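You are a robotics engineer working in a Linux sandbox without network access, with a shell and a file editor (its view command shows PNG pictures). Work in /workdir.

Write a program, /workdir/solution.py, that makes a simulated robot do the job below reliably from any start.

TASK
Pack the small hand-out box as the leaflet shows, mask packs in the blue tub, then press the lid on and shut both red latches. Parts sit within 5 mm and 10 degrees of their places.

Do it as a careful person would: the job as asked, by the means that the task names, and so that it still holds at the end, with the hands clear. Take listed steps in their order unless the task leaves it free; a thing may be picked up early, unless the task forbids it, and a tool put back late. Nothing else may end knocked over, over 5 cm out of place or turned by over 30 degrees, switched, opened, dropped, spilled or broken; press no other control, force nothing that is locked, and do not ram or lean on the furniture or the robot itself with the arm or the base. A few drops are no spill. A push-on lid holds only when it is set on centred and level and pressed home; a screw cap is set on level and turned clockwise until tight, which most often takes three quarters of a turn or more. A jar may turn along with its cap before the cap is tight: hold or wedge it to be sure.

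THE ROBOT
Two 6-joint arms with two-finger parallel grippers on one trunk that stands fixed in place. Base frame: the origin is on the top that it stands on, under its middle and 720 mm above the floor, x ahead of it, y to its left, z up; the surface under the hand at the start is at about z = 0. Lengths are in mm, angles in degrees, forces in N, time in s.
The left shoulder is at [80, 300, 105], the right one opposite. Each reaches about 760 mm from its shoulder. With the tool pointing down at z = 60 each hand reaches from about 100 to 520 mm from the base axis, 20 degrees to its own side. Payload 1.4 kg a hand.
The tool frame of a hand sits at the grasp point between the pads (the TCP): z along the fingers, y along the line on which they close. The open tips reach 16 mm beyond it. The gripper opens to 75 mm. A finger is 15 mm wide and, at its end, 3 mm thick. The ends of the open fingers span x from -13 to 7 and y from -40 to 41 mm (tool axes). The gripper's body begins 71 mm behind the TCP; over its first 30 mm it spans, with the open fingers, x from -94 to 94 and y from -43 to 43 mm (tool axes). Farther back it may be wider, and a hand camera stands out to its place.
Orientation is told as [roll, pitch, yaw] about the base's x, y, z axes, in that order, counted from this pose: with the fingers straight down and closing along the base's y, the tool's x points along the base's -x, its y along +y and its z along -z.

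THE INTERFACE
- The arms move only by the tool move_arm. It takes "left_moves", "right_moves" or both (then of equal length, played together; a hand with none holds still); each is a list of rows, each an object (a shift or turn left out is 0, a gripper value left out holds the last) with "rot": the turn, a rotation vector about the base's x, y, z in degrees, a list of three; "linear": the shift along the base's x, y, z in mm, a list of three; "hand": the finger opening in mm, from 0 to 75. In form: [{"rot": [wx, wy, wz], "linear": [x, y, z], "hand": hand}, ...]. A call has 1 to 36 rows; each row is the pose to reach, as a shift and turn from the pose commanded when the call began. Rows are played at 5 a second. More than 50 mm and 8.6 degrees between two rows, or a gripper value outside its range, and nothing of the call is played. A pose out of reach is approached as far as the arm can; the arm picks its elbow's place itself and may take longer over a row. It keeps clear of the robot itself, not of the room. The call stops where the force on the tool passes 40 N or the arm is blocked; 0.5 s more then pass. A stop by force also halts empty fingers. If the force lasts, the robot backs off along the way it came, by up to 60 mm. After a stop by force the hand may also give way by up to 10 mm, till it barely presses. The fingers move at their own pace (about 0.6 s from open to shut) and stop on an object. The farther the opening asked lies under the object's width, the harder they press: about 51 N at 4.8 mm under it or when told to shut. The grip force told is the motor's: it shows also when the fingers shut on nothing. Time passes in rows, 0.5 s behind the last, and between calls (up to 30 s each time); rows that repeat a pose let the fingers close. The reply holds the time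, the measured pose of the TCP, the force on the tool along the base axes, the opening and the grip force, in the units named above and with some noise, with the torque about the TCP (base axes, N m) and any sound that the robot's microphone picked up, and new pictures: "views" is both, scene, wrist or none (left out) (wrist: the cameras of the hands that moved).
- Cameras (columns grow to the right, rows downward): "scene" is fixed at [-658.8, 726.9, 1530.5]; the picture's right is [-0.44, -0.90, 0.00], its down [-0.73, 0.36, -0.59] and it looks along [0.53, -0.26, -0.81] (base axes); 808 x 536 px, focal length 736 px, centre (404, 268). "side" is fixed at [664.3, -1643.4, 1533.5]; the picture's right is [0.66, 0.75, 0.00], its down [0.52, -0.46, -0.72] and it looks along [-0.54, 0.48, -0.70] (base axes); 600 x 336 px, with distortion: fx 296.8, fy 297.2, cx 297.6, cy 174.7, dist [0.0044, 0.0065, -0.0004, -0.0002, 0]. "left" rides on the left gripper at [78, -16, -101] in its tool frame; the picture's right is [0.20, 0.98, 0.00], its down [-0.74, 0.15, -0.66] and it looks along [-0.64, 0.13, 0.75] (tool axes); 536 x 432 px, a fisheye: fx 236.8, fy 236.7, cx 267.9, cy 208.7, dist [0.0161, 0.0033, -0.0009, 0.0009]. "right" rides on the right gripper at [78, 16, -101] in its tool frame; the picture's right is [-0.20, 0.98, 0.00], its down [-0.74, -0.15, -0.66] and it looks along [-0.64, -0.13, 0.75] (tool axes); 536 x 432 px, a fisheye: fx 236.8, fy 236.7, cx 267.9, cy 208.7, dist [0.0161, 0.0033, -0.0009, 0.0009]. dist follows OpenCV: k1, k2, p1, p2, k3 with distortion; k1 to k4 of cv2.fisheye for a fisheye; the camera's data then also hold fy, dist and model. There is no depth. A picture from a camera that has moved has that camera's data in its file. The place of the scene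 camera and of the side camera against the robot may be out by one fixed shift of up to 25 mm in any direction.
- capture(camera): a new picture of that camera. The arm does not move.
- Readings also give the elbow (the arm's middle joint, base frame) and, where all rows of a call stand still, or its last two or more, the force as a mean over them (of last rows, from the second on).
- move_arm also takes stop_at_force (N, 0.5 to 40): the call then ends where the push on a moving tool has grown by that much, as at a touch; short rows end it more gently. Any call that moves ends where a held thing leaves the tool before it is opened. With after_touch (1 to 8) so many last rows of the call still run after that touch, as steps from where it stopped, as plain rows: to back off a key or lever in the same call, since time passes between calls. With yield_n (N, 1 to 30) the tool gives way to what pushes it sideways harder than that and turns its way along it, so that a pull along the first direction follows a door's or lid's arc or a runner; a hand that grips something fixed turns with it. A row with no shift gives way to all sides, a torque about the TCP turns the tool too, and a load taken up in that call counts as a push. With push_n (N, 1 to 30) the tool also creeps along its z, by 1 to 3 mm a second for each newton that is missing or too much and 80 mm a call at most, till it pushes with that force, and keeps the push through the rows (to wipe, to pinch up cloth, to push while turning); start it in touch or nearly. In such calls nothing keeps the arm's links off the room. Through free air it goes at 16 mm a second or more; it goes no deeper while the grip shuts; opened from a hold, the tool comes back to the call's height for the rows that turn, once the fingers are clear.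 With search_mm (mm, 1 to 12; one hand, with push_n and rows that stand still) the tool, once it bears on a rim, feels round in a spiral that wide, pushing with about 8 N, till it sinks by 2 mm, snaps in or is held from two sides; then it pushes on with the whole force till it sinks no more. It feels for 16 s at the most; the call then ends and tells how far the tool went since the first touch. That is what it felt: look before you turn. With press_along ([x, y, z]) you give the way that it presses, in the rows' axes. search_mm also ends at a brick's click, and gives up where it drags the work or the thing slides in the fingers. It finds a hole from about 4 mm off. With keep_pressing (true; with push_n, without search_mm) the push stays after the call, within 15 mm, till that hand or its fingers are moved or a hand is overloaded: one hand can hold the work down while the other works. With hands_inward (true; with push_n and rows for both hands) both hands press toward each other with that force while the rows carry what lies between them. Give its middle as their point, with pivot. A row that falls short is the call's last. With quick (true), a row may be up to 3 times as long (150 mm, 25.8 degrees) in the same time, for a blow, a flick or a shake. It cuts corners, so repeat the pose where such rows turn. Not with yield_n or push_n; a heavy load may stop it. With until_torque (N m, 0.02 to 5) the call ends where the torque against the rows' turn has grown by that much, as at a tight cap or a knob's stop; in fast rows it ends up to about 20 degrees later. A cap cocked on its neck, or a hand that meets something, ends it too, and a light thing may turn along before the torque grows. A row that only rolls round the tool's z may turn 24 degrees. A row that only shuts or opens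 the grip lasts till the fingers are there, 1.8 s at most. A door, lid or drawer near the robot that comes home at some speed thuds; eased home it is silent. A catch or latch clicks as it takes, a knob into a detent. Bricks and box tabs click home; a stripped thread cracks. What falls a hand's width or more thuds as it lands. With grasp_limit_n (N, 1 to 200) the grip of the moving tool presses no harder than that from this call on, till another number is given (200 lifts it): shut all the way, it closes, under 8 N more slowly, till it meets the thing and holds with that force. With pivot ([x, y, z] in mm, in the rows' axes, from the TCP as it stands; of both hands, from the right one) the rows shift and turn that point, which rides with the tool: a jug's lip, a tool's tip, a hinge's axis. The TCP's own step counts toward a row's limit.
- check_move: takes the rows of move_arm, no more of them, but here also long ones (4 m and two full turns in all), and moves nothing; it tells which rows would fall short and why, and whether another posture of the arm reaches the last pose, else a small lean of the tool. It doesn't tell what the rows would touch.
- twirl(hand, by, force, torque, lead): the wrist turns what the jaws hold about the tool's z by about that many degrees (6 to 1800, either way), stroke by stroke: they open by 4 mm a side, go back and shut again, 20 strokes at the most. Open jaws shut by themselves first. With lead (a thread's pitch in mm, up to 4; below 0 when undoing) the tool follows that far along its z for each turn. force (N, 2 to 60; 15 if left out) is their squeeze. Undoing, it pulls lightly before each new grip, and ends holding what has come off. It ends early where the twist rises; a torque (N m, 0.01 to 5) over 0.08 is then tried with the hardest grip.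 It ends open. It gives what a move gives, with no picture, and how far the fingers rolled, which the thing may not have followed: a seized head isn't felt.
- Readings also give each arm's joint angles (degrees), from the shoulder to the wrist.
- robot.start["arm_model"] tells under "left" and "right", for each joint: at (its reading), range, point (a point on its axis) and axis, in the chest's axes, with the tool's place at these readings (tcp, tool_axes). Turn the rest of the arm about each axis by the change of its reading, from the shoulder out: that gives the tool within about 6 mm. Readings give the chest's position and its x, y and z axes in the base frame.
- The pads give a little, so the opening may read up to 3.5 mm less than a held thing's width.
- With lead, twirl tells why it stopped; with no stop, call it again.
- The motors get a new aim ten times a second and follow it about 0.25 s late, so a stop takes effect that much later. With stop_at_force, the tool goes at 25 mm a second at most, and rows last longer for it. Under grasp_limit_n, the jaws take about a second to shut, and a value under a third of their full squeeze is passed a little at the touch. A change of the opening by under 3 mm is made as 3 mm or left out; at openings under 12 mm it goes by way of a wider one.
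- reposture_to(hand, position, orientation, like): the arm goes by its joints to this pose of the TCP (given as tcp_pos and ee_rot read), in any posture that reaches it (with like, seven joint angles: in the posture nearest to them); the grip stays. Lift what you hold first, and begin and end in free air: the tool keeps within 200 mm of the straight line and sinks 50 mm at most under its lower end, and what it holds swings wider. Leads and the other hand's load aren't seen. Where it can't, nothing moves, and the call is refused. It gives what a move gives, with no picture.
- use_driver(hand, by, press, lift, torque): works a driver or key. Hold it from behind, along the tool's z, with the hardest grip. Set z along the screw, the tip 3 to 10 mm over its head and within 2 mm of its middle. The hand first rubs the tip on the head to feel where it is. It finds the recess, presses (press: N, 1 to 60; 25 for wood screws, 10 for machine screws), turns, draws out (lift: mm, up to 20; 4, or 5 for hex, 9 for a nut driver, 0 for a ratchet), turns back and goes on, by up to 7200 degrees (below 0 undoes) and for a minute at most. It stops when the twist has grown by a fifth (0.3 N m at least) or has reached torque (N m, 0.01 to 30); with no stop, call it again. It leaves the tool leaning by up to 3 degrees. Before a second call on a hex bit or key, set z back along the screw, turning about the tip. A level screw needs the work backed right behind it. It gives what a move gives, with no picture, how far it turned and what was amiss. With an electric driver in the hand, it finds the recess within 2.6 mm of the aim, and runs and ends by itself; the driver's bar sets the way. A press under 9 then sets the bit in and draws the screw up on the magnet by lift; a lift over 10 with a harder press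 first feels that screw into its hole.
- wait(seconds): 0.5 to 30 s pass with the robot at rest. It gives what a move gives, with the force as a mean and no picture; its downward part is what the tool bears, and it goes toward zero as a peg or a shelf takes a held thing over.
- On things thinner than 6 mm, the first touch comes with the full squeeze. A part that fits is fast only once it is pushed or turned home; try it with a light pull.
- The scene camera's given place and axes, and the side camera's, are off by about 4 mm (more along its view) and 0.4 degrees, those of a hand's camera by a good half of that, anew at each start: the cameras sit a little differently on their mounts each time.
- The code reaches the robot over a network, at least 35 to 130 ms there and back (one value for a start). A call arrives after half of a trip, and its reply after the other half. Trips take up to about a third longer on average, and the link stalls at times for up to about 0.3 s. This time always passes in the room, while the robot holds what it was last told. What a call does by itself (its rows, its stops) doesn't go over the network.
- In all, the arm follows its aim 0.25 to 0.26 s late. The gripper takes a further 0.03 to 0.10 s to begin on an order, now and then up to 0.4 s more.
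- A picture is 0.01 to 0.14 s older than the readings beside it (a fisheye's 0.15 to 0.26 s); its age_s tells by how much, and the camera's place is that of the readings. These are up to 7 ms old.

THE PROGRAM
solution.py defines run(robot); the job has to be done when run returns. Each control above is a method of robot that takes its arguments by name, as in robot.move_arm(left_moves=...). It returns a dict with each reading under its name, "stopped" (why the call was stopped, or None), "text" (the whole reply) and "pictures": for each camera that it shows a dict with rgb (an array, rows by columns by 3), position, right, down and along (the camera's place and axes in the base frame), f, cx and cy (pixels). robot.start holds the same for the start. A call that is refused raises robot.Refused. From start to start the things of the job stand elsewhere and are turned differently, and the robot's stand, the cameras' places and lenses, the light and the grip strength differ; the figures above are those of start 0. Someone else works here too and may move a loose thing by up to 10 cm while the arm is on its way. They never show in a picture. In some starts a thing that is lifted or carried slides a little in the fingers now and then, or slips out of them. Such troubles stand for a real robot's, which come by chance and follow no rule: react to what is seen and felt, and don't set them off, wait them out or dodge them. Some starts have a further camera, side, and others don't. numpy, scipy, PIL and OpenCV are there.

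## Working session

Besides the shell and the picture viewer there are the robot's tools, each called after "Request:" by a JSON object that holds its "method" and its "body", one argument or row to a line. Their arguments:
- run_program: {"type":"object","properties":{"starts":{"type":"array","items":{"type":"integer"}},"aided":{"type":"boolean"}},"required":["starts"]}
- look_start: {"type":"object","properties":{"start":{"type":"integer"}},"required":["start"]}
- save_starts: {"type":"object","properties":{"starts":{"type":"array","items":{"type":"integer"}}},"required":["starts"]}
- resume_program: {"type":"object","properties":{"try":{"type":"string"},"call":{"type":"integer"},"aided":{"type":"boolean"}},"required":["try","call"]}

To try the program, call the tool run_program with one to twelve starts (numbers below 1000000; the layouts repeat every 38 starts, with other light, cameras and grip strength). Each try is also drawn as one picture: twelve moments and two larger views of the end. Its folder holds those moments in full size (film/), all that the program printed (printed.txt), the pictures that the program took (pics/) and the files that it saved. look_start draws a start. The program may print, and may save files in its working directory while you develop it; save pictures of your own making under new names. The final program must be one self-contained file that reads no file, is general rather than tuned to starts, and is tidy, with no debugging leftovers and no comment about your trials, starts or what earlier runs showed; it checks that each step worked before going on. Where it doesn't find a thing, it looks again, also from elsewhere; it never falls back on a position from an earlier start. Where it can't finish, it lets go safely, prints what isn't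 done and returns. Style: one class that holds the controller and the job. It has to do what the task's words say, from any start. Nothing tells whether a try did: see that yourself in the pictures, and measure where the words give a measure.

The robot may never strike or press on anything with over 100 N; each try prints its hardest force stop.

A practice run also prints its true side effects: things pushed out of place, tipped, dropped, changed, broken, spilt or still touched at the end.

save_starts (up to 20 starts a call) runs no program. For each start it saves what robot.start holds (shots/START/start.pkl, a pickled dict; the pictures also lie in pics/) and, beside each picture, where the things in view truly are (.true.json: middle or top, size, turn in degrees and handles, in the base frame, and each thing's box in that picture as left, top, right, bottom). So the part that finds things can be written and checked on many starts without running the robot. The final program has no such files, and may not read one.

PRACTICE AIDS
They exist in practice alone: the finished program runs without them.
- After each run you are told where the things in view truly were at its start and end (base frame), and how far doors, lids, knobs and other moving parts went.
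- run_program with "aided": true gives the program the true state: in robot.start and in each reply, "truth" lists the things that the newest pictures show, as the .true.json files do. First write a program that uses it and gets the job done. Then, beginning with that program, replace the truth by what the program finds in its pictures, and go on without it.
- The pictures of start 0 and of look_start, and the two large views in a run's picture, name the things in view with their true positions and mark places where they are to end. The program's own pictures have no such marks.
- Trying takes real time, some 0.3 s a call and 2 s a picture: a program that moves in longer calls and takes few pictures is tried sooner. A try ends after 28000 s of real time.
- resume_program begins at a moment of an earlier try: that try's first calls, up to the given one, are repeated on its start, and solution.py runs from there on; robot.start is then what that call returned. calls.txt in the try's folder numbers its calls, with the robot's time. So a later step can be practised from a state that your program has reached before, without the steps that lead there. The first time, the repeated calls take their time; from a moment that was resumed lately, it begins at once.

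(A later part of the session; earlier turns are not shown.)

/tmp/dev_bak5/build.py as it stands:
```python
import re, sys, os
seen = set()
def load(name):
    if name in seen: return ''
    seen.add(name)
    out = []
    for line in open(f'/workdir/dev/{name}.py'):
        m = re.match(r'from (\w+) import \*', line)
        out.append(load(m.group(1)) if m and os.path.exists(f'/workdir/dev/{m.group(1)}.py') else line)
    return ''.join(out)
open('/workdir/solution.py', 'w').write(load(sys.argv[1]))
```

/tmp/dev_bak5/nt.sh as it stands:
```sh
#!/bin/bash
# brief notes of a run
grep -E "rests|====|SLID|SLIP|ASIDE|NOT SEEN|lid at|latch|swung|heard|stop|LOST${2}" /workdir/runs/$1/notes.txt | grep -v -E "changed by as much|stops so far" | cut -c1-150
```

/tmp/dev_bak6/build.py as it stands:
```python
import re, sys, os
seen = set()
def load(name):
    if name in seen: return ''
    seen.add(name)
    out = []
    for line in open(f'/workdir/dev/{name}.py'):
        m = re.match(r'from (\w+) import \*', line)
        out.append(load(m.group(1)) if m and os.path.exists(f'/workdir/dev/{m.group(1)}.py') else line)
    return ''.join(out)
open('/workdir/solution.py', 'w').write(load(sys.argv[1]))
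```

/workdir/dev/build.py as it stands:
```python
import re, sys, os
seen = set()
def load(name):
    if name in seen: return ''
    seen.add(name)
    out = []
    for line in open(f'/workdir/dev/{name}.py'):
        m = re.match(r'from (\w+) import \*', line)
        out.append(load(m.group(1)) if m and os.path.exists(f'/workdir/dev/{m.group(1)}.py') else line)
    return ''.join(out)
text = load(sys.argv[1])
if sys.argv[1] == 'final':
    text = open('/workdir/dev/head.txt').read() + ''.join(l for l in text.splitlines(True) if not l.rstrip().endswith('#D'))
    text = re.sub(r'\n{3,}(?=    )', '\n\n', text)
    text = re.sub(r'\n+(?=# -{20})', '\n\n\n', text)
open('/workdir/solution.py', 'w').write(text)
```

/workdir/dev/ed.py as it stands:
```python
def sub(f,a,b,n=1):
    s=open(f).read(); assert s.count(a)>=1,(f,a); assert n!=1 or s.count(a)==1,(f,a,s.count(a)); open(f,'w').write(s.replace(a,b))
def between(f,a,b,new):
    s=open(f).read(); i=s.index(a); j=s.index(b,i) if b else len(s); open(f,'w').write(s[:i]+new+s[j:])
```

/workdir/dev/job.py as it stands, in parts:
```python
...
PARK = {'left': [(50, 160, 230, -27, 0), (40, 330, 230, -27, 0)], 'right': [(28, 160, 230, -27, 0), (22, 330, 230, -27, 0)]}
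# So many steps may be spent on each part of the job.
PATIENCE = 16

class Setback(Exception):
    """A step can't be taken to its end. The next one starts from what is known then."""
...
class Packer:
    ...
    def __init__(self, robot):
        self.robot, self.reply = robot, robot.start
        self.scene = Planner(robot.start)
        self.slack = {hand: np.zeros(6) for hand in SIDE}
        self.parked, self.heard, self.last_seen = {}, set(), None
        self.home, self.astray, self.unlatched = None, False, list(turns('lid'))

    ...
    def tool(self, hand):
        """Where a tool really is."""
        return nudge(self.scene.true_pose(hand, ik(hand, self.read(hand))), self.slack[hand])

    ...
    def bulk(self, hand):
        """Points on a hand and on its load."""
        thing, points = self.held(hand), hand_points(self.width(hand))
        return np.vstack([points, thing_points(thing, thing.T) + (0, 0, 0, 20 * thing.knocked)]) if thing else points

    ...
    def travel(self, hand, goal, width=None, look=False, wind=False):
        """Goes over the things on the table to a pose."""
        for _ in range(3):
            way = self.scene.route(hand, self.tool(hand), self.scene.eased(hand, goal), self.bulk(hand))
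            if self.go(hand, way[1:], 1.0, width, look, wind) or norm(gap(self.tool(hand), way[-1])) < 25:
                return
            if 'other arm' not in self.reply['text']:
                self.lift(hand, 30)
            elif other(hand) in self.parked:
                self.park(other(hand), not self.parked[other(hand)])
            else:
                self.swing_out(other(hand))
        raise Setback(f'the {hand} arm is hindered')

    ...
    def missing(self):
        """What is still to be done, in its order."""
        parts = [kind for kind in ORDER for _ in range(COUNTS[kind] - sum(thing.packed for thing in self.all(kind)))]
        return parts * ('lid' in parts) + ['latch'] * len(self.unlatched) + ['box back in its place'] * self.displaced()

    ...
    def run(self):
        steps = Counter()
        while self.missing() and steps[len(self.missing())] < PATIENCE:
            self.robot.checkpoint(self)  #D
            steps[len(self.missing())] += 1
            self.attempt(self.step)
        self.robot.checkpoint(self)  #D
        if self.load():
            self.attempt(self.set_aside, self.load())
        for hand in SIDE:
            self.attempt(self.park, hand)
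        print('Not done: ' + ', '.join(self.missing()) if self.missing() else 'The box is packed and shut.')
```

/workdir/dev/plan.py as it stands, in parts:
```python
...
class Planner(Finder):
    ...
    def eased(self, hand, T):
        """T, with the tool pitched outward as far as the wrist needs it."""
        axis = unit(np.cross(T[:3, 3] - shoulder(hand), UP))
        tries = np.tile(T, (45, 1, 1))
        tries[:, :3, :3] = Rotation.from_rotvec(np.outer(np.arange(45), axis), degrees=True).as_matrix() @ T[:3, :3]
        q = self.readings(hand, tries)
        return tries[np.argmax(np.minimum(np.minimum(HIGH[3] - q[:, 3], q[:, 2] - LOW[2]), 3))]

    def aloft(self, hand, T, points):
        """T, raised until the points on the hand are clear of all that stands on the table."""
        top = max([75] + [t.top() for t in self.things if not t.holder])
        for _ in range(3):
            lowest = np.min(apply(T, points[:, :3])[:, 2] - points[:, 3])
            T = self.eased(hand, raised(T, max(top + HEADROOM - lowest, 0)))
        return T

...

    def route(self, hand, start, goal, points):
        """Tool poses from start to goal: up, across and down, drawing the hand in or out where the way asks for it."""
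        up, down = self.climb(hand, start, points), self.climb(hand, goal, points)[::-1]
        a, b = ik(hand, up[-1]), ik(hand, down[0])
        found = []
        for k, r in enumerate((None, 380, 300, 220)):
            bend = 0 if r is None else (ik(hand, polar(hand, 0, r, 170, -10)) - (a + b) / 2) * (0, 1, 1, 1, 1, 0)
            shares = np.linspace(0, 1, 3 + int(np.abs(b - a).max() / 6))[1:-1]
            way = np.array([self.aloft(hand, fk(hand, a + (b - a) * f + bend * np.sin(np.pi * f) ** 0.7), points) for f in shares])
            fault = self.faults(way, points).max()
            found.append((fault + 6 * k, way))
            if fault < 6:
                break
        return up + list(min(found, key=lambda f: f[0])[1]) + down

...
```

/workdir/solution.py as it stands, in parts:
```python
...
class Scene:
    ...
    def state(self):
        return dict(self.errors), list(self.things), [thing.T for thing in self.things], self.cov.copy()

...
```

```bash
cd /workdir/dev; cat see.py; cat devrun.py
```

```text
from shapes import *

# ---------------------------------------------------------------- pictures

ROWS = 304


def hull(V, eye):
    """Those of the points V that make their outline as seen from eye, in order."""
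    d = unit(V.mean(0) - eye)
    u = unit(np.cross(d, (0.31, 0.52, 0.8)))
    Q = (V - eye) @ np.column_stack([u, np.cross(d, u), d])
    order = cv2.convexHull((1000 * Q[:, :2] / np.maximum(Q[:, 2:], 1)).astype(np.float32), returnPoints=False).ravel()
    return np.r_[order, order[0]]


def spread(V, order, step):
    """Evenly spaced places along a polyline: the two ends of each one's segment and its share of it."""
    a, b = order[:-1], order[1:]
    length = norm(V[b] - V[a])
    run = np.r_[0, np.cumsum(length)]
    n = max(1, int(run[-1] / step))
    s = (np.arange(n) + 0.5) * run[-1] / n
    k = np.searchsorted(run, s) - 1
    return a[k], b[k], ((s - run[k]) / length[k])[:, None]


def sample(image, uv):
    uv = uv.astype(np.float32)
    if uv.ndim == 2:
        return sample(image, uv[:, None])[:, 0]
    return cv2.remap(image, uv[..., 0], uv[..., 1], cv2.INTER_LINEAR, borderMode=cv2.BORDER_CONSTANT)


def behind(eye, P, T, blocks, spare):
    """For each point and each of the blocks at T: whether the block hides it, with so much to spare."""
    start = apply(inv(T), eye)
    ray = apply(inv(T), P) - start + 1e-6
    ends = (np.array(blocks)[None] - start) / ray[:, None, None]
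    enter, leave = ends.min(2).max(2), ends.max(2).min(2)
    return (enter < leave) & (leave > 0) & (enter < (1 - spare / norm(ray))[:, None])


def ramp(x, low, high):
    return np.clip((x - low) / (high - low), 0, 1)


class Shot:
    """A hand camera's picture: its lens, its colour maps and the arm's readings."""

    def __init__(self, hand, reply):
        pic = reply['pictures'][hand]
        self.hand, self.width = hand, reply[hand + '_width']
        self.q = ik(hand, read_pose(reply, hand))
        self.limbs = limbs(other(hand), read_pose(reply, other(hand)))
        self.focal, self.centre = np.array([pic['f'], pic['fy']]), np.array([pic['cx'], pic['cy']])
        self.dist = np.r_[np.array(pic['dist'])[::-1], 1]
        self.rgb = pic['rgb'][:ROWS]
        self.slack = np.zeros(6)
        self.T = self.tool = self.clear = self.maps = self.patches = None

    def pixels(self, Q):
        r = np.hypot(Q[..., 0], Q[..., 1]) + 1e-9
        angle = np.arctan2(r, Q[..., 2])
        bent = angle * np.polyval(self.dist, np.minimum(angle * angle, 2.5))
        return Q[..., :2] * (bent / r)[..., None] * self.focal + self.centre

    def project(self, P):
        return self.pixels((P - self.T[:3, 3]) @ self.T[:3, :3])

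    def sees(self, uv):
        return sample(self.clear, uv) > 0.9

    def paint(self, image, V, value):
        """Fills the outline of a convex body in an image."""
        a, b, f = spread(V, hull(V, self.T[:3, 3]), 2.0)
        cv2.fillPoly(image, [self.project(V[a] + (V[b] - V[a]) * f).astype(np.int32)], value)

    def mask_hand(self):
        """Marks the pixels that lie in the lens's circle and not on the hand."""
        hidden = np.zeros(self.rgb.shape[:2], np.uint8)
        for V in [finger(self.width, s, k) for s in (1, -1) for k in range(3)] + [corners(slab(-90, 10, -48, 48, -75, -60))]:
            self.paint(hidden, apply(self.tool, V), 1)
        clear = np.zeros_like(hidden)
        cv2.circle(clear, tuple(self.centre.astype(int)), 260, 1, -1)
        clear[:2] = clear[-2:] = 0
        self.clear = (clear * (1 - cv2.dilate(hidden, np.ones((9, 9), np.uint8)))).astype(np.float32)

    def table_colours(self):
        x, y = np.meshgrid(np.arange(100, 520, 12.0), np.arange(-450, 600, 12.0))
        uv = self.project(np.c_[x.ravel(), y.ravel(), np.zeros(x.size)])
        uv = uv[self.sees(uv)]
        return sample(cv2.blur(self.rgb, (3, 3)), uv).astype(float) if len(uv) else np.zeros((0, 3))

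    def develop(self, tint):
        """Contrast maps to find edges in, and maps of how much each pixel looks like each kind of thing."""
        image = cv2.GaussianBlur(self.rgb.astype(np.float32), (0, 0), 0.7) / tint.astype(np.float32)
        level = np.percentile(image.mean(2)[self.clear > 0], 75)
        R, G, B = cv2.split(image / np.float32(level))
        Y = (R + G + B) / 3
        near, wide = cv2.GaussianBlur(Y, (0, 0), 3) + 0.1, cv2.GaussianBlur(Y, (0, 0), 10) + 0.1
        self.maps = [Y / wide, (G - R - 2 * np.maximum(B - G, 0)) / near, (B - R) / near, (R - B) / near, (R - G) / near,
                     -Y / wide, 3 * Y / wide]
        self.tones = np.dstack([R, G, B]) / near[..., None]
        u, v = (R - G) / (Y + 0.05), (G - B) / (Y + 0.05)
        blue = ramp(-u, 0.08, 0.22) * ramp(-v, 0.03, 0.13)
        self.hues = {GREEN: ramp(-u, 0.15, 0.35) * ramp(v, 0, 0.12), BLUE: blue, DARK: blue,
                     ORANGE: ramp(u, 0.25, 0.45) * ramp(v, 0.17, 0.32), RED: ramp(R - G - Y / 10, 0.02, 0.1) * ramp(0.4 * u - v, 0.02, 0.08)}
        lights = {GREEN: ramp(Y, 0.15, 0.3), BLUE: ramp(Y, 0.4, 0.6), DARK: ramp(-Y, -0.65, -0.45), ORANGE: ramp(Y, 0.25, 0.45), RED: 1}
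        self.patches = {colour: self.hues[colour] * light for colour, light in lights.items()}

    def contrast(self, colour, uv, n, half, offsets):
        """How much each offset along n looks like the end of a patch of that colour or, with a half width, like a bright strip."""
        def at(o):
            return uv[:, None] + n[:, None] * o[..., None]

        def fall(image, o):
            return sample(image, at(o - 0.8)) - sample(image, at(o + 0.8))

        offsets, image = np.broadcast_to(offsets, (len(uv), len(offsets))), self.maps[colour]
        if half.max() > 0:
            half = np.maximum(half, 1.2)[:, None]
            return np.sqrt(np.maximum(fall(image, offsets + half), 0) * np.maximum(-fall(image, offsets - half), 0))
        found = np.maximum(fall(image, offsets), 0)
        if colour in self.hues and colour != DARK:
            found += 0.35 * norm(fall(self.tones, offsets)) * sample(self.hues[colour], at(offsets - 2.2))
        return found


# ---------------------------------------------------------------- what is where

# An arm's errors: joint zeros, shift and tilt of its foot, the camera's mount, sag, joint gains.
ARM_SPREAD = np.array([1, 1, 1.2, 4, 3, 2.5] + [15, 10, 10, 0.7, 0.8] + [2.6, 2.6, 2.6, 0.25, 0.25, 0.25] + [0.1, 0.1, 0.35] + [0.006] * 6)
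ARM_MEAN = np.array([0, 0.4, -0.6, 0, 0, 0] + [0, 0, -2, 0, -0.7] + [0, 0, 0, -0.1, -0.2, 0] + [-0.03, 0.03, 0.3]
                    + [-0.004, -0.001, 0.006, -0.002, 0.005, -0.001])
# What changes in them from one posture to the next.
ARM_DRIFT = np.array([0.06, 0.06, 0.08, 0.15, 0.15, 0.15] + [0.4, 0.4, 0.3] + [0] * 17)
MOUNT = slice(11, 17)
NA = len(ARM_SPREAD)
SLACK = np.array([0.5, 0.5, 0.5, 0.15, 0.15, 0.15])
STANDING = np.array([12, 12, 0.3, 0.15, 0.15, 8])
EDGE_NOISE = 1.3


def joint_terms(q):
    """How each of the zeros, sags and gains bears on each joint."""
    lean, fore, pitch = np.radians([q[1], q[1] + q[2] - 90, q[1] + q[2] + q[3] - 180])
    wrist = -1.7 * np.sin(pitch)
    elbow = 4.9 * np.cos(fore - 0.24) + wrist
    sag = np.zeros((6, 3))
    sag[1, 0], sag[2, 1], sag[3, 2] = 8.5 * np.sin(lean) + elbow - 8.5, elbow - 5, wrist
    return np.hstack([np.eye(6), np.zeros((6, 11)), sag, np.diag(q - (0, 25, 73, 80, 90, 0))])


def pivoted(T, about):
    """The nudges of T for shifts and for turns about a point, as columns."""
    A = np.eye(6)
    A[:3, 3:] = np.radians(np.cross(np.eye(3), T[:3, 3] - about)).T
    return A


class Thing:
    """Something of the job. T is its pose in the base frame, or in the tool frame of its holder."""

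    def __init__(self, kind, T):
        self.kind, self.T = kind, T
        self.holder = self.grip = None
        self.packed = self.knocked = False
        self.marks, self.solids, self.clear_solids = MARKS[kind], SOLIDS[kind], CLEAR_SOLIDS.get(kind, [])
        self.bounds, self.tries = BOUNDS[kind], dict.fromkeys(SIDE, 0)

    def middle(self):
        return apply(self.T, MIDDLE[self.kind])

    def top(self):
        return apply(self.T, corners(self.bounds))[:, 2].max()

    def fallen(self):
        return self.T[2, 2] < 0.75

    def swings(self):
        """Whether it may turn between the pads. Small things only slide down, unless they have met something."""
        return self.knocked or self.kind in ('tub', 'lid')

    def play(self):
        """How much it is likely to move between the pads from one look to the next."""
        return np.array((1.2, 0.2, 1.4, 0.3, 1.4, 0.3) if self.swings() else (0.25, 0.1, 1.4, 0.15, 0.5, 0.15))


class Scene:
    """One joint estimate of the arms' errors and the things' poses, fitted to edges in the pictures."""

    def __init__(self, start):
        self.errors = {hand: ARM_MEAN for hand in SIDE}
        self.mount, self.tint, self.greys = {}, {}, {hand: [] for hand in SIDE}
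        for hand in SIDE:
            pic = start['pictures'][hand]
            axes = Rotation.from_matrix(np.column_stack([pic['right'], pic['down'], pic['along']])).as_matrix()
            self.mount[hand] = inv(read_pose(start, hand)) @ pose(pic['position'], axes)
        self.things, self.wall = [], 630
        self.cov = np.diag(np.tile(ARM_SPREAD, 2) ** 2)
        for hand in SIDE:
            A = np.zeros((3, 2 * NA))
            A[:, self.columns(hand)] = self.sensitivity(hand, ik(hand, polar(hand, 0, 340, 130)), np.eye(4))[:3]
            A[:, self.columns(hand)[MOUNT]] = 0
            self.cov = np.linalg.inv(np.linalg.inv(self.cov) + A.T @ A / 5.0 ** 2)

    def columns(self, what):
        if isinstance(what, str):
            return NA * list(SIDE).index(what) + np.arange(NA)
        return 2 * NA + 6 * self.things.index(what) + np.arange(6)

    def add(self, kind, T, spread_=STANDING):
        thing = Thing(kind, T)
        self.things.append(thing)
        self.cov = np.pad(self.cov, (0, 6))
        self.doubt(thing, spread_)
        return thing

    def remove(self, thing):
        columns = self.columns(thing)
        self.cov = np.delete(np.delete(self.cov, columns, 0), columns, 1)
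        self.things.remove(thing)

    def doubt(self, what, by, anew=False):
        columns = self.columns(what)
        if anew:
            self.cov[columns] = self.cov[:, columns] = 0
        self.cov[columns, columns] += np.square(by)

    def loosen(self, things, by, about):
        """Allows that the things have moved as one, by a shift and a turn about a point."""
        A = np.zeros((len(self.cov), 6))
        for thing in things:
            A[self.columns(thing)] = pivoted(thing.T, about)
        self.cov = self.cov + (A * np.square(by)) @ A.T

    def tie(self, thing, frame, place):
        """A thing stands at a place on a frame: it is as level as that, and from now on it moves with the frame."""
        thing.T = nudge(place, np.clip(gap(thing.T, place), -3, 3) * (1, 1, 0, 0, 0, 1))
        A = np.eye(len(self.cov))
        A[self.columns(thing)] = pivoted(thing.T, frame.T[:3, 3]) @ A[self.columns(frame)]
        self.cov = A @ self.cov @ A.T
        self.doubt(thing, (1, 1, 0.3, 0.4, 0.3, 0.7))

    def foot(self, hand):
        e, at = self.errors[hand], pose(shoulder(hand))
        return nudge(at, np.r_[e[6:11], 0]) @ inv(at)

    def true_pose(self, hand, q):
        """Where the tool really is when its joints read q."""
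        return self.foot(hand) @ fk(hand, q + joint_terms(q) @ self.errors[hand])

    def joints_for(self, hand, T):
        """What the joints read when the tool really is at T."""
        true = ik(hand, inv(self.foot(hand)) @ T)
        return true - joint_terms(true - self.errors[hand][:6]) @ self.errors[hand]

    def sensitivity(self, hand, q, mount):
        """The nudge of a frame on the tool for each of the arm's errors."""
        terms = joint_terms(q)
        points, axes, tool = chain(hand, q + terms @ self.errors[hand])
        at, R = apply(tool, mount[:3, 3]), tool[:3, :3]
        A = np.vstack([np.radians(np.cross(axes, at - points)).T, axes.T]) @ terms
        A[:3, 6:9], A[3:5, 9:11] = np.eye(3), np.eye(2)
        A[:3, 9:11] = np.radians(np.cross(np.eye(3)[:2], at - points[0])).T
        A[:3, 11:14] = A[3:, 14:17] = R
        return A

    def aim(self, shot):
        shot.tool = nudge(self.true_pose(shot.hand, shot.q), shot.slack)
        shot.T = shot.tool @ nudge(self.mount[shot.hand], self.errors[shot.hand][MOUNT])

    def shot(self, hand, reply):
        shot = Shot(hand, reply)
        self.aim(shot)
        shot.mask_hand()
        colours = shot.table_colours()
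        colours = colours[(colours.min(1) > 50) & (colours.max(1) < 250)]
        self.greys[hand].append(colours[::4] / colours[::4].mean(1, keepdims=True))
        greys = np.vstack(self.greys[hand][:12])
        shot.develop(np.median(greys, 0) if len(greys) > 30 else np.ones(3))
        return shot

    def place(self, thing, shot):
        return shot.tool @ thing.T if thing.holder else thing.T

    def hidden(self, shot, P, owner):
        """Which of the points lie behind the other arm or a solid thing. Each is on the thing that owner tells."""
        eye = shot.T[:3, 3]
        out = np.any([behind(eye, P, T, blocks, 1).any(1) for T, blocks in shot.limbs], 0)
        for k, thing in enumerate(self.things):
            if thing.holder in (None, shot.hand):
                blocks = thing.solids + thing.clear_solids * (thing.kind == 'lid')
                covered = behind(eye, P, self.place(thing, shot), blocks, np.where(owner == k, 12, 1))
                covered[owner == k, len(thing.solids):] = False
                out |= covered.any(1)
        return out

    def edges(self, shot, things):
        """Points along the things' marks that the shot can show, with the direction across each mark."""
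        eye, parts = shot.T[:3, 3], []
        for thing in things:
            T = self.place(thing, shot)
            local = apply(inv(T), eye)
            if thing.holder not in (None, shot.hand) or norm(local) > (800 if thing.kind == 'box' else 650):
                continue
            for k, (colour, half, V, facing) in enumerate(thing.marks):
                if half < 0 and shot.width > 1:
                    continue
                order = np.arange(len(V)) if half else hull(V, local)
                a, b, f = spread(V, order, 3.0 if colour == ORANGE or half < 0 else 6.0)
                P = V[a] + (V[b] - V[a]) * f
                across = unit(np.cross(V[b] - V[a], P - local))
                if np.sum(across * (P - V.mean(0))) < 0:
                    across = -across
                part = np.c_[P, apply(T, P), across @ T[:3, :3].T,
                             np.tile((self.things.index(thing), colour, half, k), (len(P), 1)), a, b, f]
                parts.append(part[np.sum(unit(P * facing) * unit(local - P), 1) > 0.36] if facing else part)
        E = np.vstack(parts) if parts else np.zeros((0, 16))
        if len(E):
            E = E[shot.sees(shot.project(E[:, 3:6])) | (E[:, 11] < 0)]
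        if len(E):
            E = E[~self.hidden(shot, E[:, 3:6], E[:, 9])]
        uv = shot.project(E[:, 3:6])
        step = shot.project(E[:, 3:6] + E[:, 6:9]) - uv
        return dict(local=E[:, :3], P=E[:, 3:6], across=E[:, 6:9], owner=E[:, 9].astype(int), colour=E[:, 10].astype(int),
                    uv=uv, n=unit(step), scale=norm(step), half=E[:, 11] * norm(step), mark=E[:, 12].astype(int), abf=E[:, 13:])

    def responses(self, shot, e, offsets):
        out = np.zeros((len(e['uv']), len(offsets)), np.float32)
        for colour, strip in set(zip(e['colour'], e['half'] > 0)):
            k = (e['colour'] == colour) & ((e['half'] > 0) == strip)
            out[k] = shot.contrast(colour, e['uv'][k], e['n'][k], e['half'][k], offsets)
        return out

    def measure(self, shot, things, reach):
        """Each edge point with how far off the picture shows it (pixels) and how clearly."""
        e = self.edges(shot, things)
        offsets = np.arange(-reach, reach + 0.1, 0.5)
        found = self.responses(shot, e, offsets)
        rows, last = np.arange(len(found)), len(offsets) - 2
        k = np.clip(np.argmax(found * np.exp(-(offsets / reach) ** 2), 1), 1, last)
        for _ in range(2):
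            k = np.clip(k + np.sign(found[rows, k + 1] - found[rows, k]).clip(0).astype(int) - (found[rows, k - 1] > found[rows, k]), 1, last)
        a, b, c = found[rows, k - 1], found[rows, k], found[rows, k + 1]
        e['off'] = offsets[k] + 0.5 * np.clip(0.5 * (a - c) / np.minimum(a - 2 * b + c, -1e-6), -1, 1)
        e['clarity'] = ramp(b, 0.025, np.where(e['colour'] == GREY, 0.08, 0.16)) * (b >= np.maximum(a, c))
        e['good'] = e['clarity'] * ramp(np.abs(e['off']) / np.maximum(e['scale'], 1.2), 1.6, 0.8)
        return e

    def slopes(self, e, about):
        """Pixels that each edge point moves across its mark for a nudge about a point."""
        g = e['across'] * e['scale'][:, None]
        return np.hstack([g, np.radians(np.cross(e['P'] - about, g))])

    def jacobian(self, shot, e):
        """Pixels that each edge point moves for each unknown; the last six columns are for the shot's own slack."""
        J = np.zeros((len(e['uv']), len(self.cov) + 6))
        arm = self.columns(shot.hand)
        J[:, arm] = -self.slopes(e, shot.T[:3, 3]) @ self.sensitivity(shot.hand, shot.q, self.mount[shot.hand])
        J[:, -6:] = -self.slopes(e, shot.tool[:3, 3])
        for owner in np.unique(e['owner']):
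            thing, k = self.things[owner], np.flatnonzero(e['owner'] == owner)
            slopes = self.slopes(e, self.place(thing, shot)[:3, 3])[k]
            if thing.holder:
                slopes = (slopes.reshape(-1, 3) @ shot.tool[:3, :3]).reshape(-1, 6)
                J[np.ix_(k, np.setdiff1d(np.arange(J.shape[1]), arm[MOUNT]))] = 0
            J[np.ix_(k, self.columns(thing))] = slopes
        return J

    def shift(self, step):
        for hand in SIDE:
            self.errors[hand] = self.errors[hand] + step[self.columns(hand)]
        for thing in self.things:
            thing.T = nudge(thing.T, step[self.columns(thing)])

    def state(self):
        return dict(self.errors), list(self.things), [thing.T for thing in self.things], self.cov.copy()

    def restore(self, state):
        self.errors, self.things, self.cov = dict(state[0]), list(state[1]), state[3].copy()
        for thing, T in zip(self.things, state[2]):
            thing.T = T

    def seek(self, shot, things):
        """Searches all that is still in doubt for the best match with one picture, and goes there."""
        self.aim(shot)
        e = self.edges(shot, things)
        if len(e['uv']) < 12:
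            return
        offsets = np.arange(-40, 40.1, 0.5)
        found = np.minimum(self.responses(shot, e, offsets), np.where(e['colour'] == GREY, 0.15, 0.4)[:, None])
        found = cv2.GaussianBlur(found, (0, 1), 2.5)
        found[:, [0, -1]] = 0
        L = np.linalg.cholesky(self.cov)
        U, S, V = (part[..., :8] if i < 2 else part[:8] for i, part in enumerate(np.linalg.svd(self.jacobian(shot, e)[:, :-6] @ L, False)))
        rng, rows = np.random.default_rng(0), np.arange(len(found))
        tries = np.vstack([np.zeros(8), rng.normal(size=(5000, 8))])
        for width in 0.55 ** np.arange(1, 8):
            at = np.clip(np.round(2 * (tries @ (U * S).T - offsets[0])).astype(int), 0, len(offsets) - 1)
            best = tries[np.argsort(0.05 * np.sum(tries ** 2, 1) - found[rows, at].sum(1))[:40]]
            tries = np.vstack([best, best[rng.integers(0, 40, 1500)] + rng.normal(size=(1500, 8)) * width])
        self.shift(L @ V.T @ best[0])
        self.aim(shot)

    def fit(self, shots, things, reaches=(5, 4, 3, 3), keep=True):
        """Draws the estimate toward the pictures. With keep, what they tell is also counted as known from now on."""
        prior = np.linalg.inv(self.cov)
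        n = len(prior)
        moved = np.concatenate([np.zeros(n)] + [shot.slack for shot in shots])
        for reach in reaches:
            H = np.zeros((len(moved), len(moved)))
            H[:n, :n], H[n:, n:] = prior, np.diag(np.tile(SLACK, len(shots)) ** -2)
            pull = -H @ moved
            for i, shot in enumerate(shots):
                self.aim(shot)
                e = shot.e = self.measure(shot, things, reach)
                J, k = self.jacobian(shot, e), np.r_[:n, n + 6 * i + np.arange(6)]
                weight = e['w'] = e['clarity'] / (1 + (e['off'] / (0.45 * reach)) ** 2) ** 2 / EDGE_NOISE ** 2
                H[np.ix_(k, k)] += J.T @ (J * weight[:, None])
                pull[k] += J.T @ (weight * e['off'])
            step = np.linalg.solve(H, pull)
            moved += step
            self.shift(step)
            for i, shot in enumerate(shots):
                shot.slack = moved[n + 6 * i:n + 6 * i + 6].copy()
                self.aim(shot)
        if keep:
            self.cov = np.linalg.inv(H)[:n, :n]

    def support(self, shots, thing):
        """The share of a thing's edge points that the pictures bear out, and how many of them they could show."""
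        found = [self.measure(shot, [thing], 3) for shot in shots]
        good = np.concatenate([e['good'] for e in found])
        return good.sum() / max(len(good), 1), len(good)

    def snap(self, shots, thing, axes, reaches=(8, 5, 3, 3)):
        """Draws one thing alone toward the pictures. The columns of axes are the nudges that it may take, each as large
        as is likely. Returns how much the pictures speak for the pose that it comes to."""
        moved = np.zeros(axes.shape[1])
        for reach in reaches:
            H, pull, evidence = np.eye(len(moved)), -moved, 0
            for shot in shots:
                e = self.measure(shot, [thing], reach)
                J = self.slopes(e, self.place(thing, shot)[:3, 3])
                J = (J.reshape(-1, 3) @ (shot.tool[:3, :3] if thing.holder else np.eye(3))).reshape(-1, 6) @ axes
                weight = e['clarity'] / (1 + (e['off'] / (0.45 * reach)) ** 2) ** 2 / EDGE_NOISE ** 2
                H, pull = H + J.T @ (J * weight[:, None]), pull + J.T @ (weight * e['off'])
                evidence += np.sum((e['good'] - 0.45) * np.minimum(e['scale'], 1.5))
            step = np.linalg.solve(H, pull)
            moved, thing.T = moved + step, nudge(thing.T, axes @ step)
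        return evidence - 0.5 * moved @ moved
from job import *
import pickle, json, os, traceback, time
np.set_printoptions(precision=1, suppress=True, linewidth=200)


def overlay(sc, shot, k=1.5):
    im = cv2.resize(shot.rgb, None, fx=k, fy=k, interpolation=cv2.INTER_CUBIC)
    e = sc.measure(shot, sc.things, 3)
    for z, c in zip(e['uv'], e['good']):
        cv2.circle(im, tuple(np.round(((z + .5) * k - .5) * 16).astype(int)), 11, (255, 0, 255) if c > 0.3 else (255, 255, 0), -1, cv2.LINE_AA, 4)
    return im


class Logged:
    def __init__(self, robot, steps):
        self.robot, self.start, self.Refused, self.calls, self.steps = robot, robot.start, robot.Refused, 0, steps
        self.job, self.began, self.minutes = None, time.time(), json.load(open('/workdir/dev/conf.json')).get('minutes', 26)
        self.drops = json.load(open('/workdir/dev/conf.json')).get('drops', {})
        os.makedirs('ck', exist_ok=True)
        os.makedirs('snap', exist_ok=True)
        os.makedirs('look', exist_ok=True)

    def __getattr__(self, name):
        def call(**kw):
            if time.time() - self.began > 60 * self.minutes:
                raise RuntimeError('out of time')
            self.inject(kw)
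            r = getattr(self.robot, name)(**kw)
            self.calls += 1
            slim = dict(r, pictures={c: {k: v for k, v in p.items() if k != 'rgb'} for c, p in r['pictures'].items()})
            with open('log.pkl', 'ab') as f:
                pickle.dump((self.calls, name, kw, slim), f)
            if r['pictures'] and self.job:
                pickle.dump(dump(dict(self.job.__dict__, robot=None, reply=None)), open('snap/%03d.pkl' % self.calls, 'wb'))
            sound = [l for l in r['text'].split('\n') if not l.startswith(('left', 'right', 'chest', 'head', 't:', 'stopped'))]
            if sound:
                self.write(self.calls, 'TEXT', sound)
            return r
        return call

    def inject(self, kw):
        load = self.job and self.job.load()
        moves = load and load.grip and kw.get(load.holder + '_moves')
        if not moves or len(moves) < 14 or 'stop_at_force' in kw or not self.drops.get(load.kind):
            return
        n, share = self.drops[load.kind][0]
        if sum(t.packed for t in self.job.all(load.kind)) < n or not load.grip.by_top:
            return
        self.drops[load.kind].pop(0)
        share = np.random.default_rng().random() if share is None else share
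        r = int(share * (len(moves) - 7)) + 3
        del moves[r + 4:]
        moves[r]['hand'], moves[r + 2]['hand'] = min(75, load.grip.thickness + 10.0), 0.0
        self.write(self.calls, 'SETBACK injected', load.kind, r)

    def write(self, *what):
        with open('notes.txt', 'a') as f:
            print(*what, file=f)

    def checkpoint(self, job):
        pickle.dump(dump(dict(job.__dict__, robot=None)), open('ck/%03d.pkl' % self.calls, 'wb'))

    def found(self, job, shots):
        t = job.scene.things[-1]
        truth = [(u['centre'], u['yaw'], u['tilt']) for u in job.reply.get('truth') or [] if norm(u['centre'] - t.middle()) < 25]
        self.write(self.calls, 'FOUND', t.kind, t.middle().round(1), t.T[2, :3].round(2).tolist(), round(heading(t.T)), truth)
        cv2.imwrite('look/f%03d.jpg' % self.calls, np.hstack([overlay(job.scene, s) for s in shots[:3]])[:, :, ::-1])

    def looked(self, job, shot):
        truth, sc = job.reply.get('truth') or [], job.scene
        box = [t for t in truth if 'box' in t['name']]
        held = job.held(shot.hand)
        if box and held and held.kind != 'lid' and job.all('box'):
            B = job.all('box')[0].T
            Bt = flat(*box[0]['centre'][:2], heading(B) + wrap(box[0]['yaw'] - heading(B), 180))
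            T = inv(B) @ sc.place(held, shot)
            mid = apply(T, (0, 0, {'tub': 22, 'bottle': 33}.get(held.kind, 28)))
            t = min(truth, key=lambda t: norm(apply(inv(Bt), t['centre']) - mid))
            self.write('      ERR', held.kind, (mid - apply(inv(Bt), t['centre'])).round(1), round(wrap(heading(B @ T) - t['yaw'], 180), 1), 'tilt', round(np.degrees(np.arccos(min(1, T[2, 2])))), t['tilt'], 'box', gap(B, Bt)[[0, 1, 5]].round(1), 'eye', unit(apply(inv(B), shot.T[:3, 3]) - mid).round(1))
        cv2.imwrite('look/%03d.jpg' % self.calls, overlay(job.scene, shot)[:, :, ::-1])


def dump(state):
    import io
    f = io.BytesIO()
    p = pickle.Pickler(f)
    p.persistent_id = lambda o: o.__name__ if isinstance(o, type) and globals().get(o.__name__) is o and o.__module__ == Packer.__module__ or isinstance(o, type) and o in (Thing, Planner, Grip, Carry, Shot) else None
    p.dump(state)
    return f.getvalue()


def load(path):
    import io
    u = pickle.Unpickler(io.BytesIO(pickle.load(open(path, 'rb'))))
    u.persistent_load = lambda name: globals()[name]
    state = u.load()
    for t in state['scene'].things:
        t.tries = getattr(t, 'tries', dict.fromkeys(SIDE, 0))
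        t.marks, t.solids, t.clear_solids, t.bounds = MARKS[t.kind], SOLIDS[t.kind], CLEAR_SOLIDS.get(t.kind, []), BOUNDS[t.kind]
    state.setdefault('astray', False)
    state['scene'].wall = getattr(state['scene'], 'wall', 900)
    if isinstance(state['last_seen'], dict): state['last_seen'] = next(iter(state['last_seen'].values()), None)
    for t in state['scene'].things:
        if t.grip and not hasattr(t.grip, 'up'): t.grip.up, t.grip.by_top = UP, True
    if isinstance(state['parked'], set): state['parked'] = dict.fromkeys(state['parked'], False)
    if len(state['scene'].things) > 1: state['home'] = None
    return state


def begin(robot, cls=None):
    conf = json.load(open('/workdir/dev/conf.json'))
    robot = Logged(robot, conf.get('steps', 60))
    global ORDER
    ORDER = conf.get('order', ORDER)
    SQUEEZE.update(conf.get('squeeze', {}))
    job = (cls or Packer).__new__(cls or Packer)
    if robot.start['t'] > 0.5:
        path = '/workdir/runs/%s/ck/%03d.pkl' % tuple(conf['resume'])
        job.__dict__.update(load(path if os.path.exists(path) else path.replace('/ck/', '/snap/')), robot=robot, reply=robot.start)
        robot.calls = conf['resume'][1]
    else:
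        job.__init__(robot)
    robot.job = job
    return job


def run(robot):
    try:
        begin(robot).run()
    except Exception:
        print(traceback.format_exc())
```

```bash
cd /workdir/dev; cp -r /workdir/dev/{core,shapes,see,find,plan,job,devrun}.py /tmp/ 2>/dev/null; mkdir -p /tmp/dev_bak7; cp {core,shapes,see,find,plan,job,devrun}.py /tmp/dev_bak7/
cat > /tmp/e1.py <<'E'
from ed import *
sub('plan.py', '''    def route(self, hand, start, goal, points):
        """Tool poses from start to goal: up, across and down, drawing the hand in or out where the way asks for it."""''',
'''    def route(self, hand, start, goal, points, stops):
        """Tool poses from start to goal: up, across and down, drawing the hand in or out where the way asks for it.
        The more often the arm has been stopped on its way, the farther the hand is drawn in."""''')
sub('plan.py', "for k, r in enumerate((None, 380, 300, 220)):", "for k, r in enumerate([(None, 380, 300, 220), (300, 220), (220,)][stops]):")
sub('job.py', '''        for _ in range(3):
            way = self.scene.route(hand, self.tool(hand), self.scene.eased(hand, goal), self.bulk(hand))''',
'''        for stops in range(3):
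            way = self.scene.route(hand, self.tool(hand), self.scene.eased(hand, goal), self.bulk(hand), stops)''')
sub('job.py', '''        raise Setback(f'the {hand} arm is hindered')''', '''        self.hindrances += 1
        raise Setback(f'the {hand} arm is hindered')''')
sub('job.py', "self.parked, self.heard, self.last_seen = {}, set(), None", "self.parked, self.heard, self.last_seen, self.hindrances = {}, set(), None, 0")
sub('job.py', '''# So many steps may be spent on each part of the job.
PATIENCE = 16''', '''# So many steps may be spent on each part of the job, and so often may an arm find no way.
PATIENCE, HINDRANCES = 16, 3''')
sub('job.py', "while self.missing() and steps[len(self.missing())] < PATIENCE:", "while self.missing() and steps[len(self.missing())] < PATIENCE and self.hindrances < HINDRANCES:")
sub('devrun.py', "    state.setdefault('astray', False)\n", "    state.setdefault('astray', False)\n    state.setdefault('hindrances', 0)\n")
E
PYTHONPATH=. python3 /tmp/e1.py; grep -n "route(" *.py | grep -v "^t[0-9]"; echo '{"minutes":45}' > conf.json; python3 build.py final; cd ..; python3 -c "import solution"; wc solution.py; grep -n "#D\|self.note\|robot.looked\|\.found\b\|tried = \|\.shares" solution.py
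```

```text
job.py:143:            way = self.scene.route(hand, self.tool(hand), self.scene.eased(hand, goal), self.bulk(hand), stops)
plan.py:234:    def route(self, hand, start, goal, points, stops):
  2347  15635 119464 solution.py
1055:        start, at, tried = thing.T, apply(thing.T, thing.grip.at), []
1072:        tried = []
```

Request:
{"method": "run_program", "body": {
  "starts": [94,61]
}}

```text
start 94: the program ran to its end; ended at 1035 s after 346 calls; force stops 0; side effects: none; picture: runs/031_start94/film.png
truly, at the start (base frame, mm): hand-out box middle [280.0, -106.0, 38.0], turned 178.0 degrees; mask tub middle [642.0, -19.0, 22.0], turned 173.0 degrees; face mask pack middle [351.0, 76.0, 28.0], turned 20.0 degrees; pocket wipes pack middle [385.0, -373.0, 28.0], turned 169.0 degrees; pocket gel bottle middle [307.0, -284.0, 33.0], turned -13.0 degrees; face mask pack middle [277.0, 199.0, 28.0], turned 5.0 degrees; pocket wipes pack middle [126.0, -485.0, 28.0], turned -131.0 degrees; pocket gel bottle middle [509.0, -292.0, 33.0], turned -56.0 degrees; face mask pack middle [338.0, 243.0, 28.0], turned 0.0 degrees; pocket wipes pack middle [513.0, -180.0, 28.0], turned 79.0 degrees; pocket gel bottle middle [538.0, -499.0, 33.0], turned -89.0 degrees; face mask pack middle [343.0, 292.0, 28.0], turned -3.0 degrees; pocket wipes pack middle [221.0, -342.0, 28.0], turned -94.0 degrees; pocket gel bottle middle [518.0, -618.0, 33.0], turned -114.0 degrees; face mask pack middle [208.0, 311.0, 28.0], turned -173.0 degrees; pocket wipes pack middle [420.0, -613.0, 28.0], turned 54.0 degrees
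truly, at the end (base frame, mm): hand-out box middle [280.0, -104.0, 38.0], turned 177.0 degrees; mask tub middle [362.0, -106.0, 26.0], turned 178.0 degrees; face mask pack middle [360.0, -140.0, 36.0], turned -2.0 degrees; pocket wipes pack middle [247.0, -137.0, 32.0], turned 177.0 degrees; pocket gel bottle middle [173.0, -167.0, 37.0], turned -23.0 degrees; face mask pack middle [363.0, -72.0, 36.0], turned -2.0 degrees; pocket wipes pack middle [248.0, -103.0, 32.0], turned -3.0 degrees; pocket gel bottle middle [176.0, -100.0, 37.0], turned 24.0 degrees; face mask pack middle [366.0, -37.0, 36.0], turned -2.0 degrees; pocket wipes pack middle [246.0, -171.0, 32.0], turned -3.0 degrees; pocket gel bottle middle [178.0, -65.0, 37.0], turned 17.0 degrees; face mask pack middle [362.0, -105.0, 36.0], turned -2.0 degrees; pocket wipes pack middle [252.0, -34.0, 32.0], turned 177.0 degrees; pocket gel bottle middle [179.0, -31.0, 37.0], turned 7.0 degrees; face mask pack middle [361.0, -174.0, 36.0], turned -2.0 degrees; pocket wipes pack middle [250.0, -69.0, 32.0], turned 178.0 degrees
Setback: a wipes slipped out of the fingers
The box is packed and shut.

start 61: the program ran to its end; ended at 1266 s after 438 calls; force stops 0; side effects: none; picture: runs/031_start61/film.png
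truly, at the start (base frame, mm): hand-out box middle [296.0, 217.0, 38.0], turned -90.0 degrees; mask tub middle [607.0, 243.0, 22.0], turned -148.0 degrees; face mask pack middle [404.0, 492.0, 28.0], turned -113.0 degrees; pocket wipes pack middle [526.0, -296.0, 28.0], turned -82.0 degrees; pocket gel bottle middle [471.0, 116.0, 33.0], turned 172.0 degrees; face mask pack middle [178.0, 456.0, 28.0], turned 22.0 degrees; pocket wipes pack middle [367.0, -89.0, 28.0], turned -18.0 degrees; pocket gel bottle middle [420.0, -154.0, 33.0], turned -110.0 degrees; face mask pack middle [218.0, 612.0, 28.0], turned -94.0 degrees; pocket wipes pack middle [434.0, -362.0, 28.0], turned -13.0 degrees; pocket gel bottle middle [256.0, -143.0, 33.0], turned -36.0 degrees; face mask pack middle [309.0, 464.0, 28.0], turned 31.0 degrees; pocket wipes pack middle [146.0, -195.0, 28.0], turned 72.0 degrees; pocket gel bottle middle [350.0, 12.0, 33.0], turned 114.0 degrees; face mask pack middle [338.0, 724.0, 28.0], turned 53.0 degrees; pocket wipes pack middle [361.0, -291.0, 28.0], turned -16.0 degrees
truly, at the end (base frame, mm): hand-out box middle [297.0, 216.0, 38.0], turned -88.0 degrees; mask tub middle [293.0, 297.0, 26.0], turned -90.0 degrees; face mask pack middle [360.0, 297.0, 36.0], turned 90.0 degrees; pocket wipes pack middle [365.0, 187.0, 32.0], turned 92.0 degrees; pocket gel bottle middle [299.0, 112.0, 37.0], turned 104.0 degrees; face mask pack middle [292.0, 299.0, 36.0], turned 91.0 degrees; pocket wipes pack middle [263.0, 184.0, 32.0], turned -88.0 degrees; pocket gel bottle middle [334.0, 115.0, 37.0], turned -50.0 degrees; face mask pack middle [258.0, 298.0, 36.0], turned 91.0 degrees; pocket wipes pack middle [297.0, 181.0, 32.0], turned 92.0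 degrees; pocket gel bottle middle [231.0, 110.0, 37.0], turned 9.0 degrees; face mask pack middle [326.0, 297.0, 36.0], turned -89.0 degrees; pocket wipes pack middle [330.0, 186.0, 32.0], turned 92.0 degrees; pocket gel bottle middle [368.0, 117.0, 37.0], turned 169.0 degrees; face mask pack middle [224.0, 296.0, 36.0], turned -89.0 degrees; pocket wipes pack middle [231.0, 180.0, 32.0], turned 91.0 degrees
Setback: a mask would not go in
Setback: a wipes would not go in
Setback: a bottle slipped out of the fingers
The box is packed and shut.
```

```bash
cd /workdir; ls runs | tail -5; cat dev/conf.json; head -8 solution.py; cp solution.py /workdir/dev/solution_031.txt
```

```text
030_start57
030_start58
030_start59
031_start61
031_start94
{"minutes":45}
"""Packs the hand-out box: the tub, the mask packs, the wipes and the bottles; then the lid and its two latches.

The hand cameras keep one estimate of where the things are and of how the arms differ from their readings. Each step
is chosen from that estimate and checked by grip width, sound or a new picture. What is missing is looked for.
Lengths are in mm, angles in degrees, forces in N.
"""
import re
from collections import Counter
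```

View /workdir/runs/031_start61/film.png

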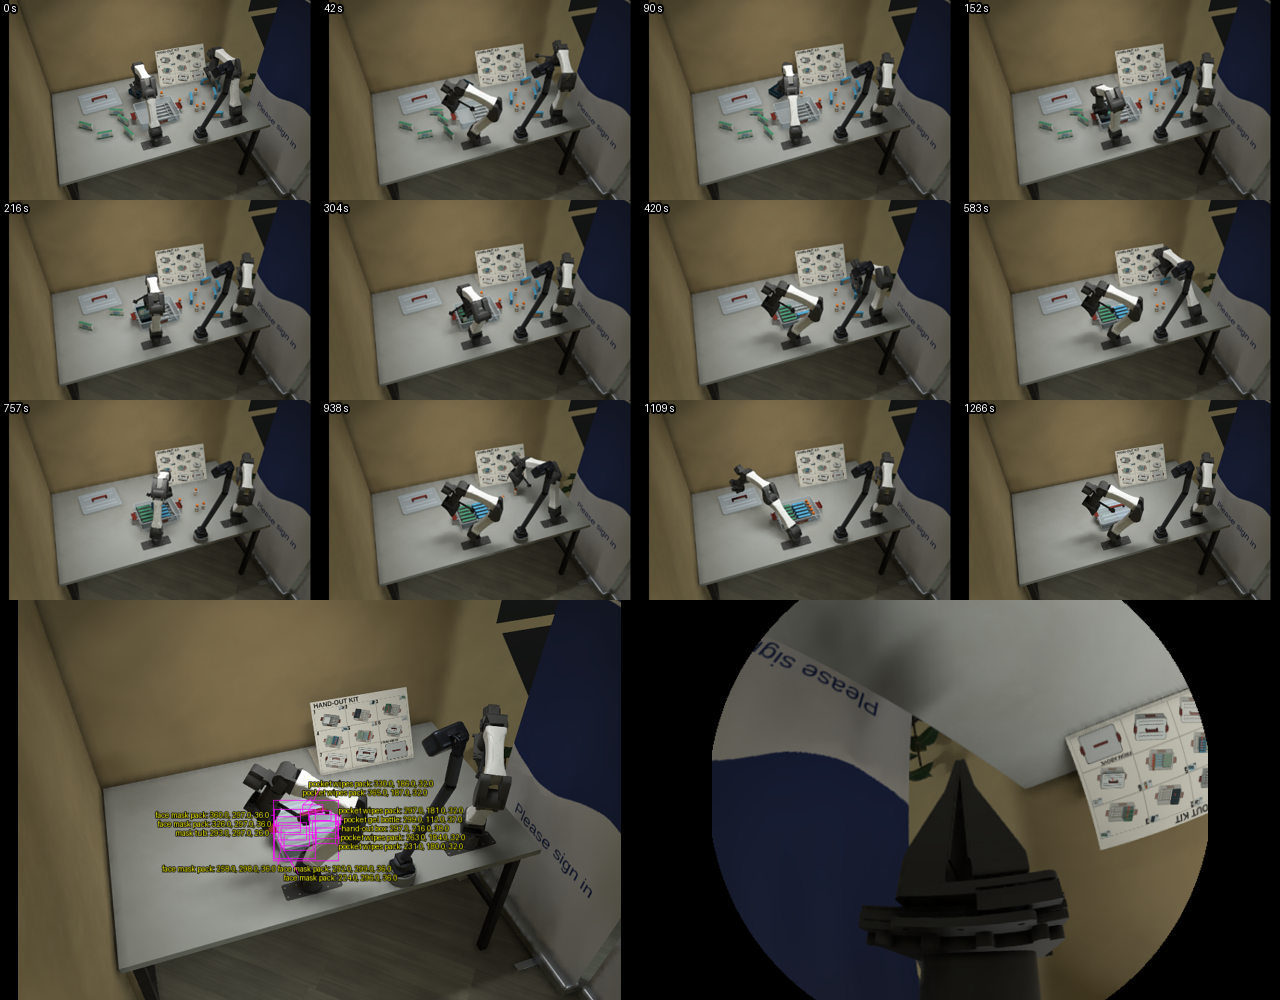

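```bash
cd /workdir/dev; python3 build.py devrun; cat nt.sh
```

```text
#!/bin/bash
# brief notes of a run
grep -E "rests|====|SLID|SLIP|ASIDE|NOT SEEN|lid at|latch|swung|heard|stop|LOST|SETBACK|FOUND${2}" /workdir/runs/$1/notes.txt | grep -v -E "changed by as much|stops so far" | cut -c1-150
```

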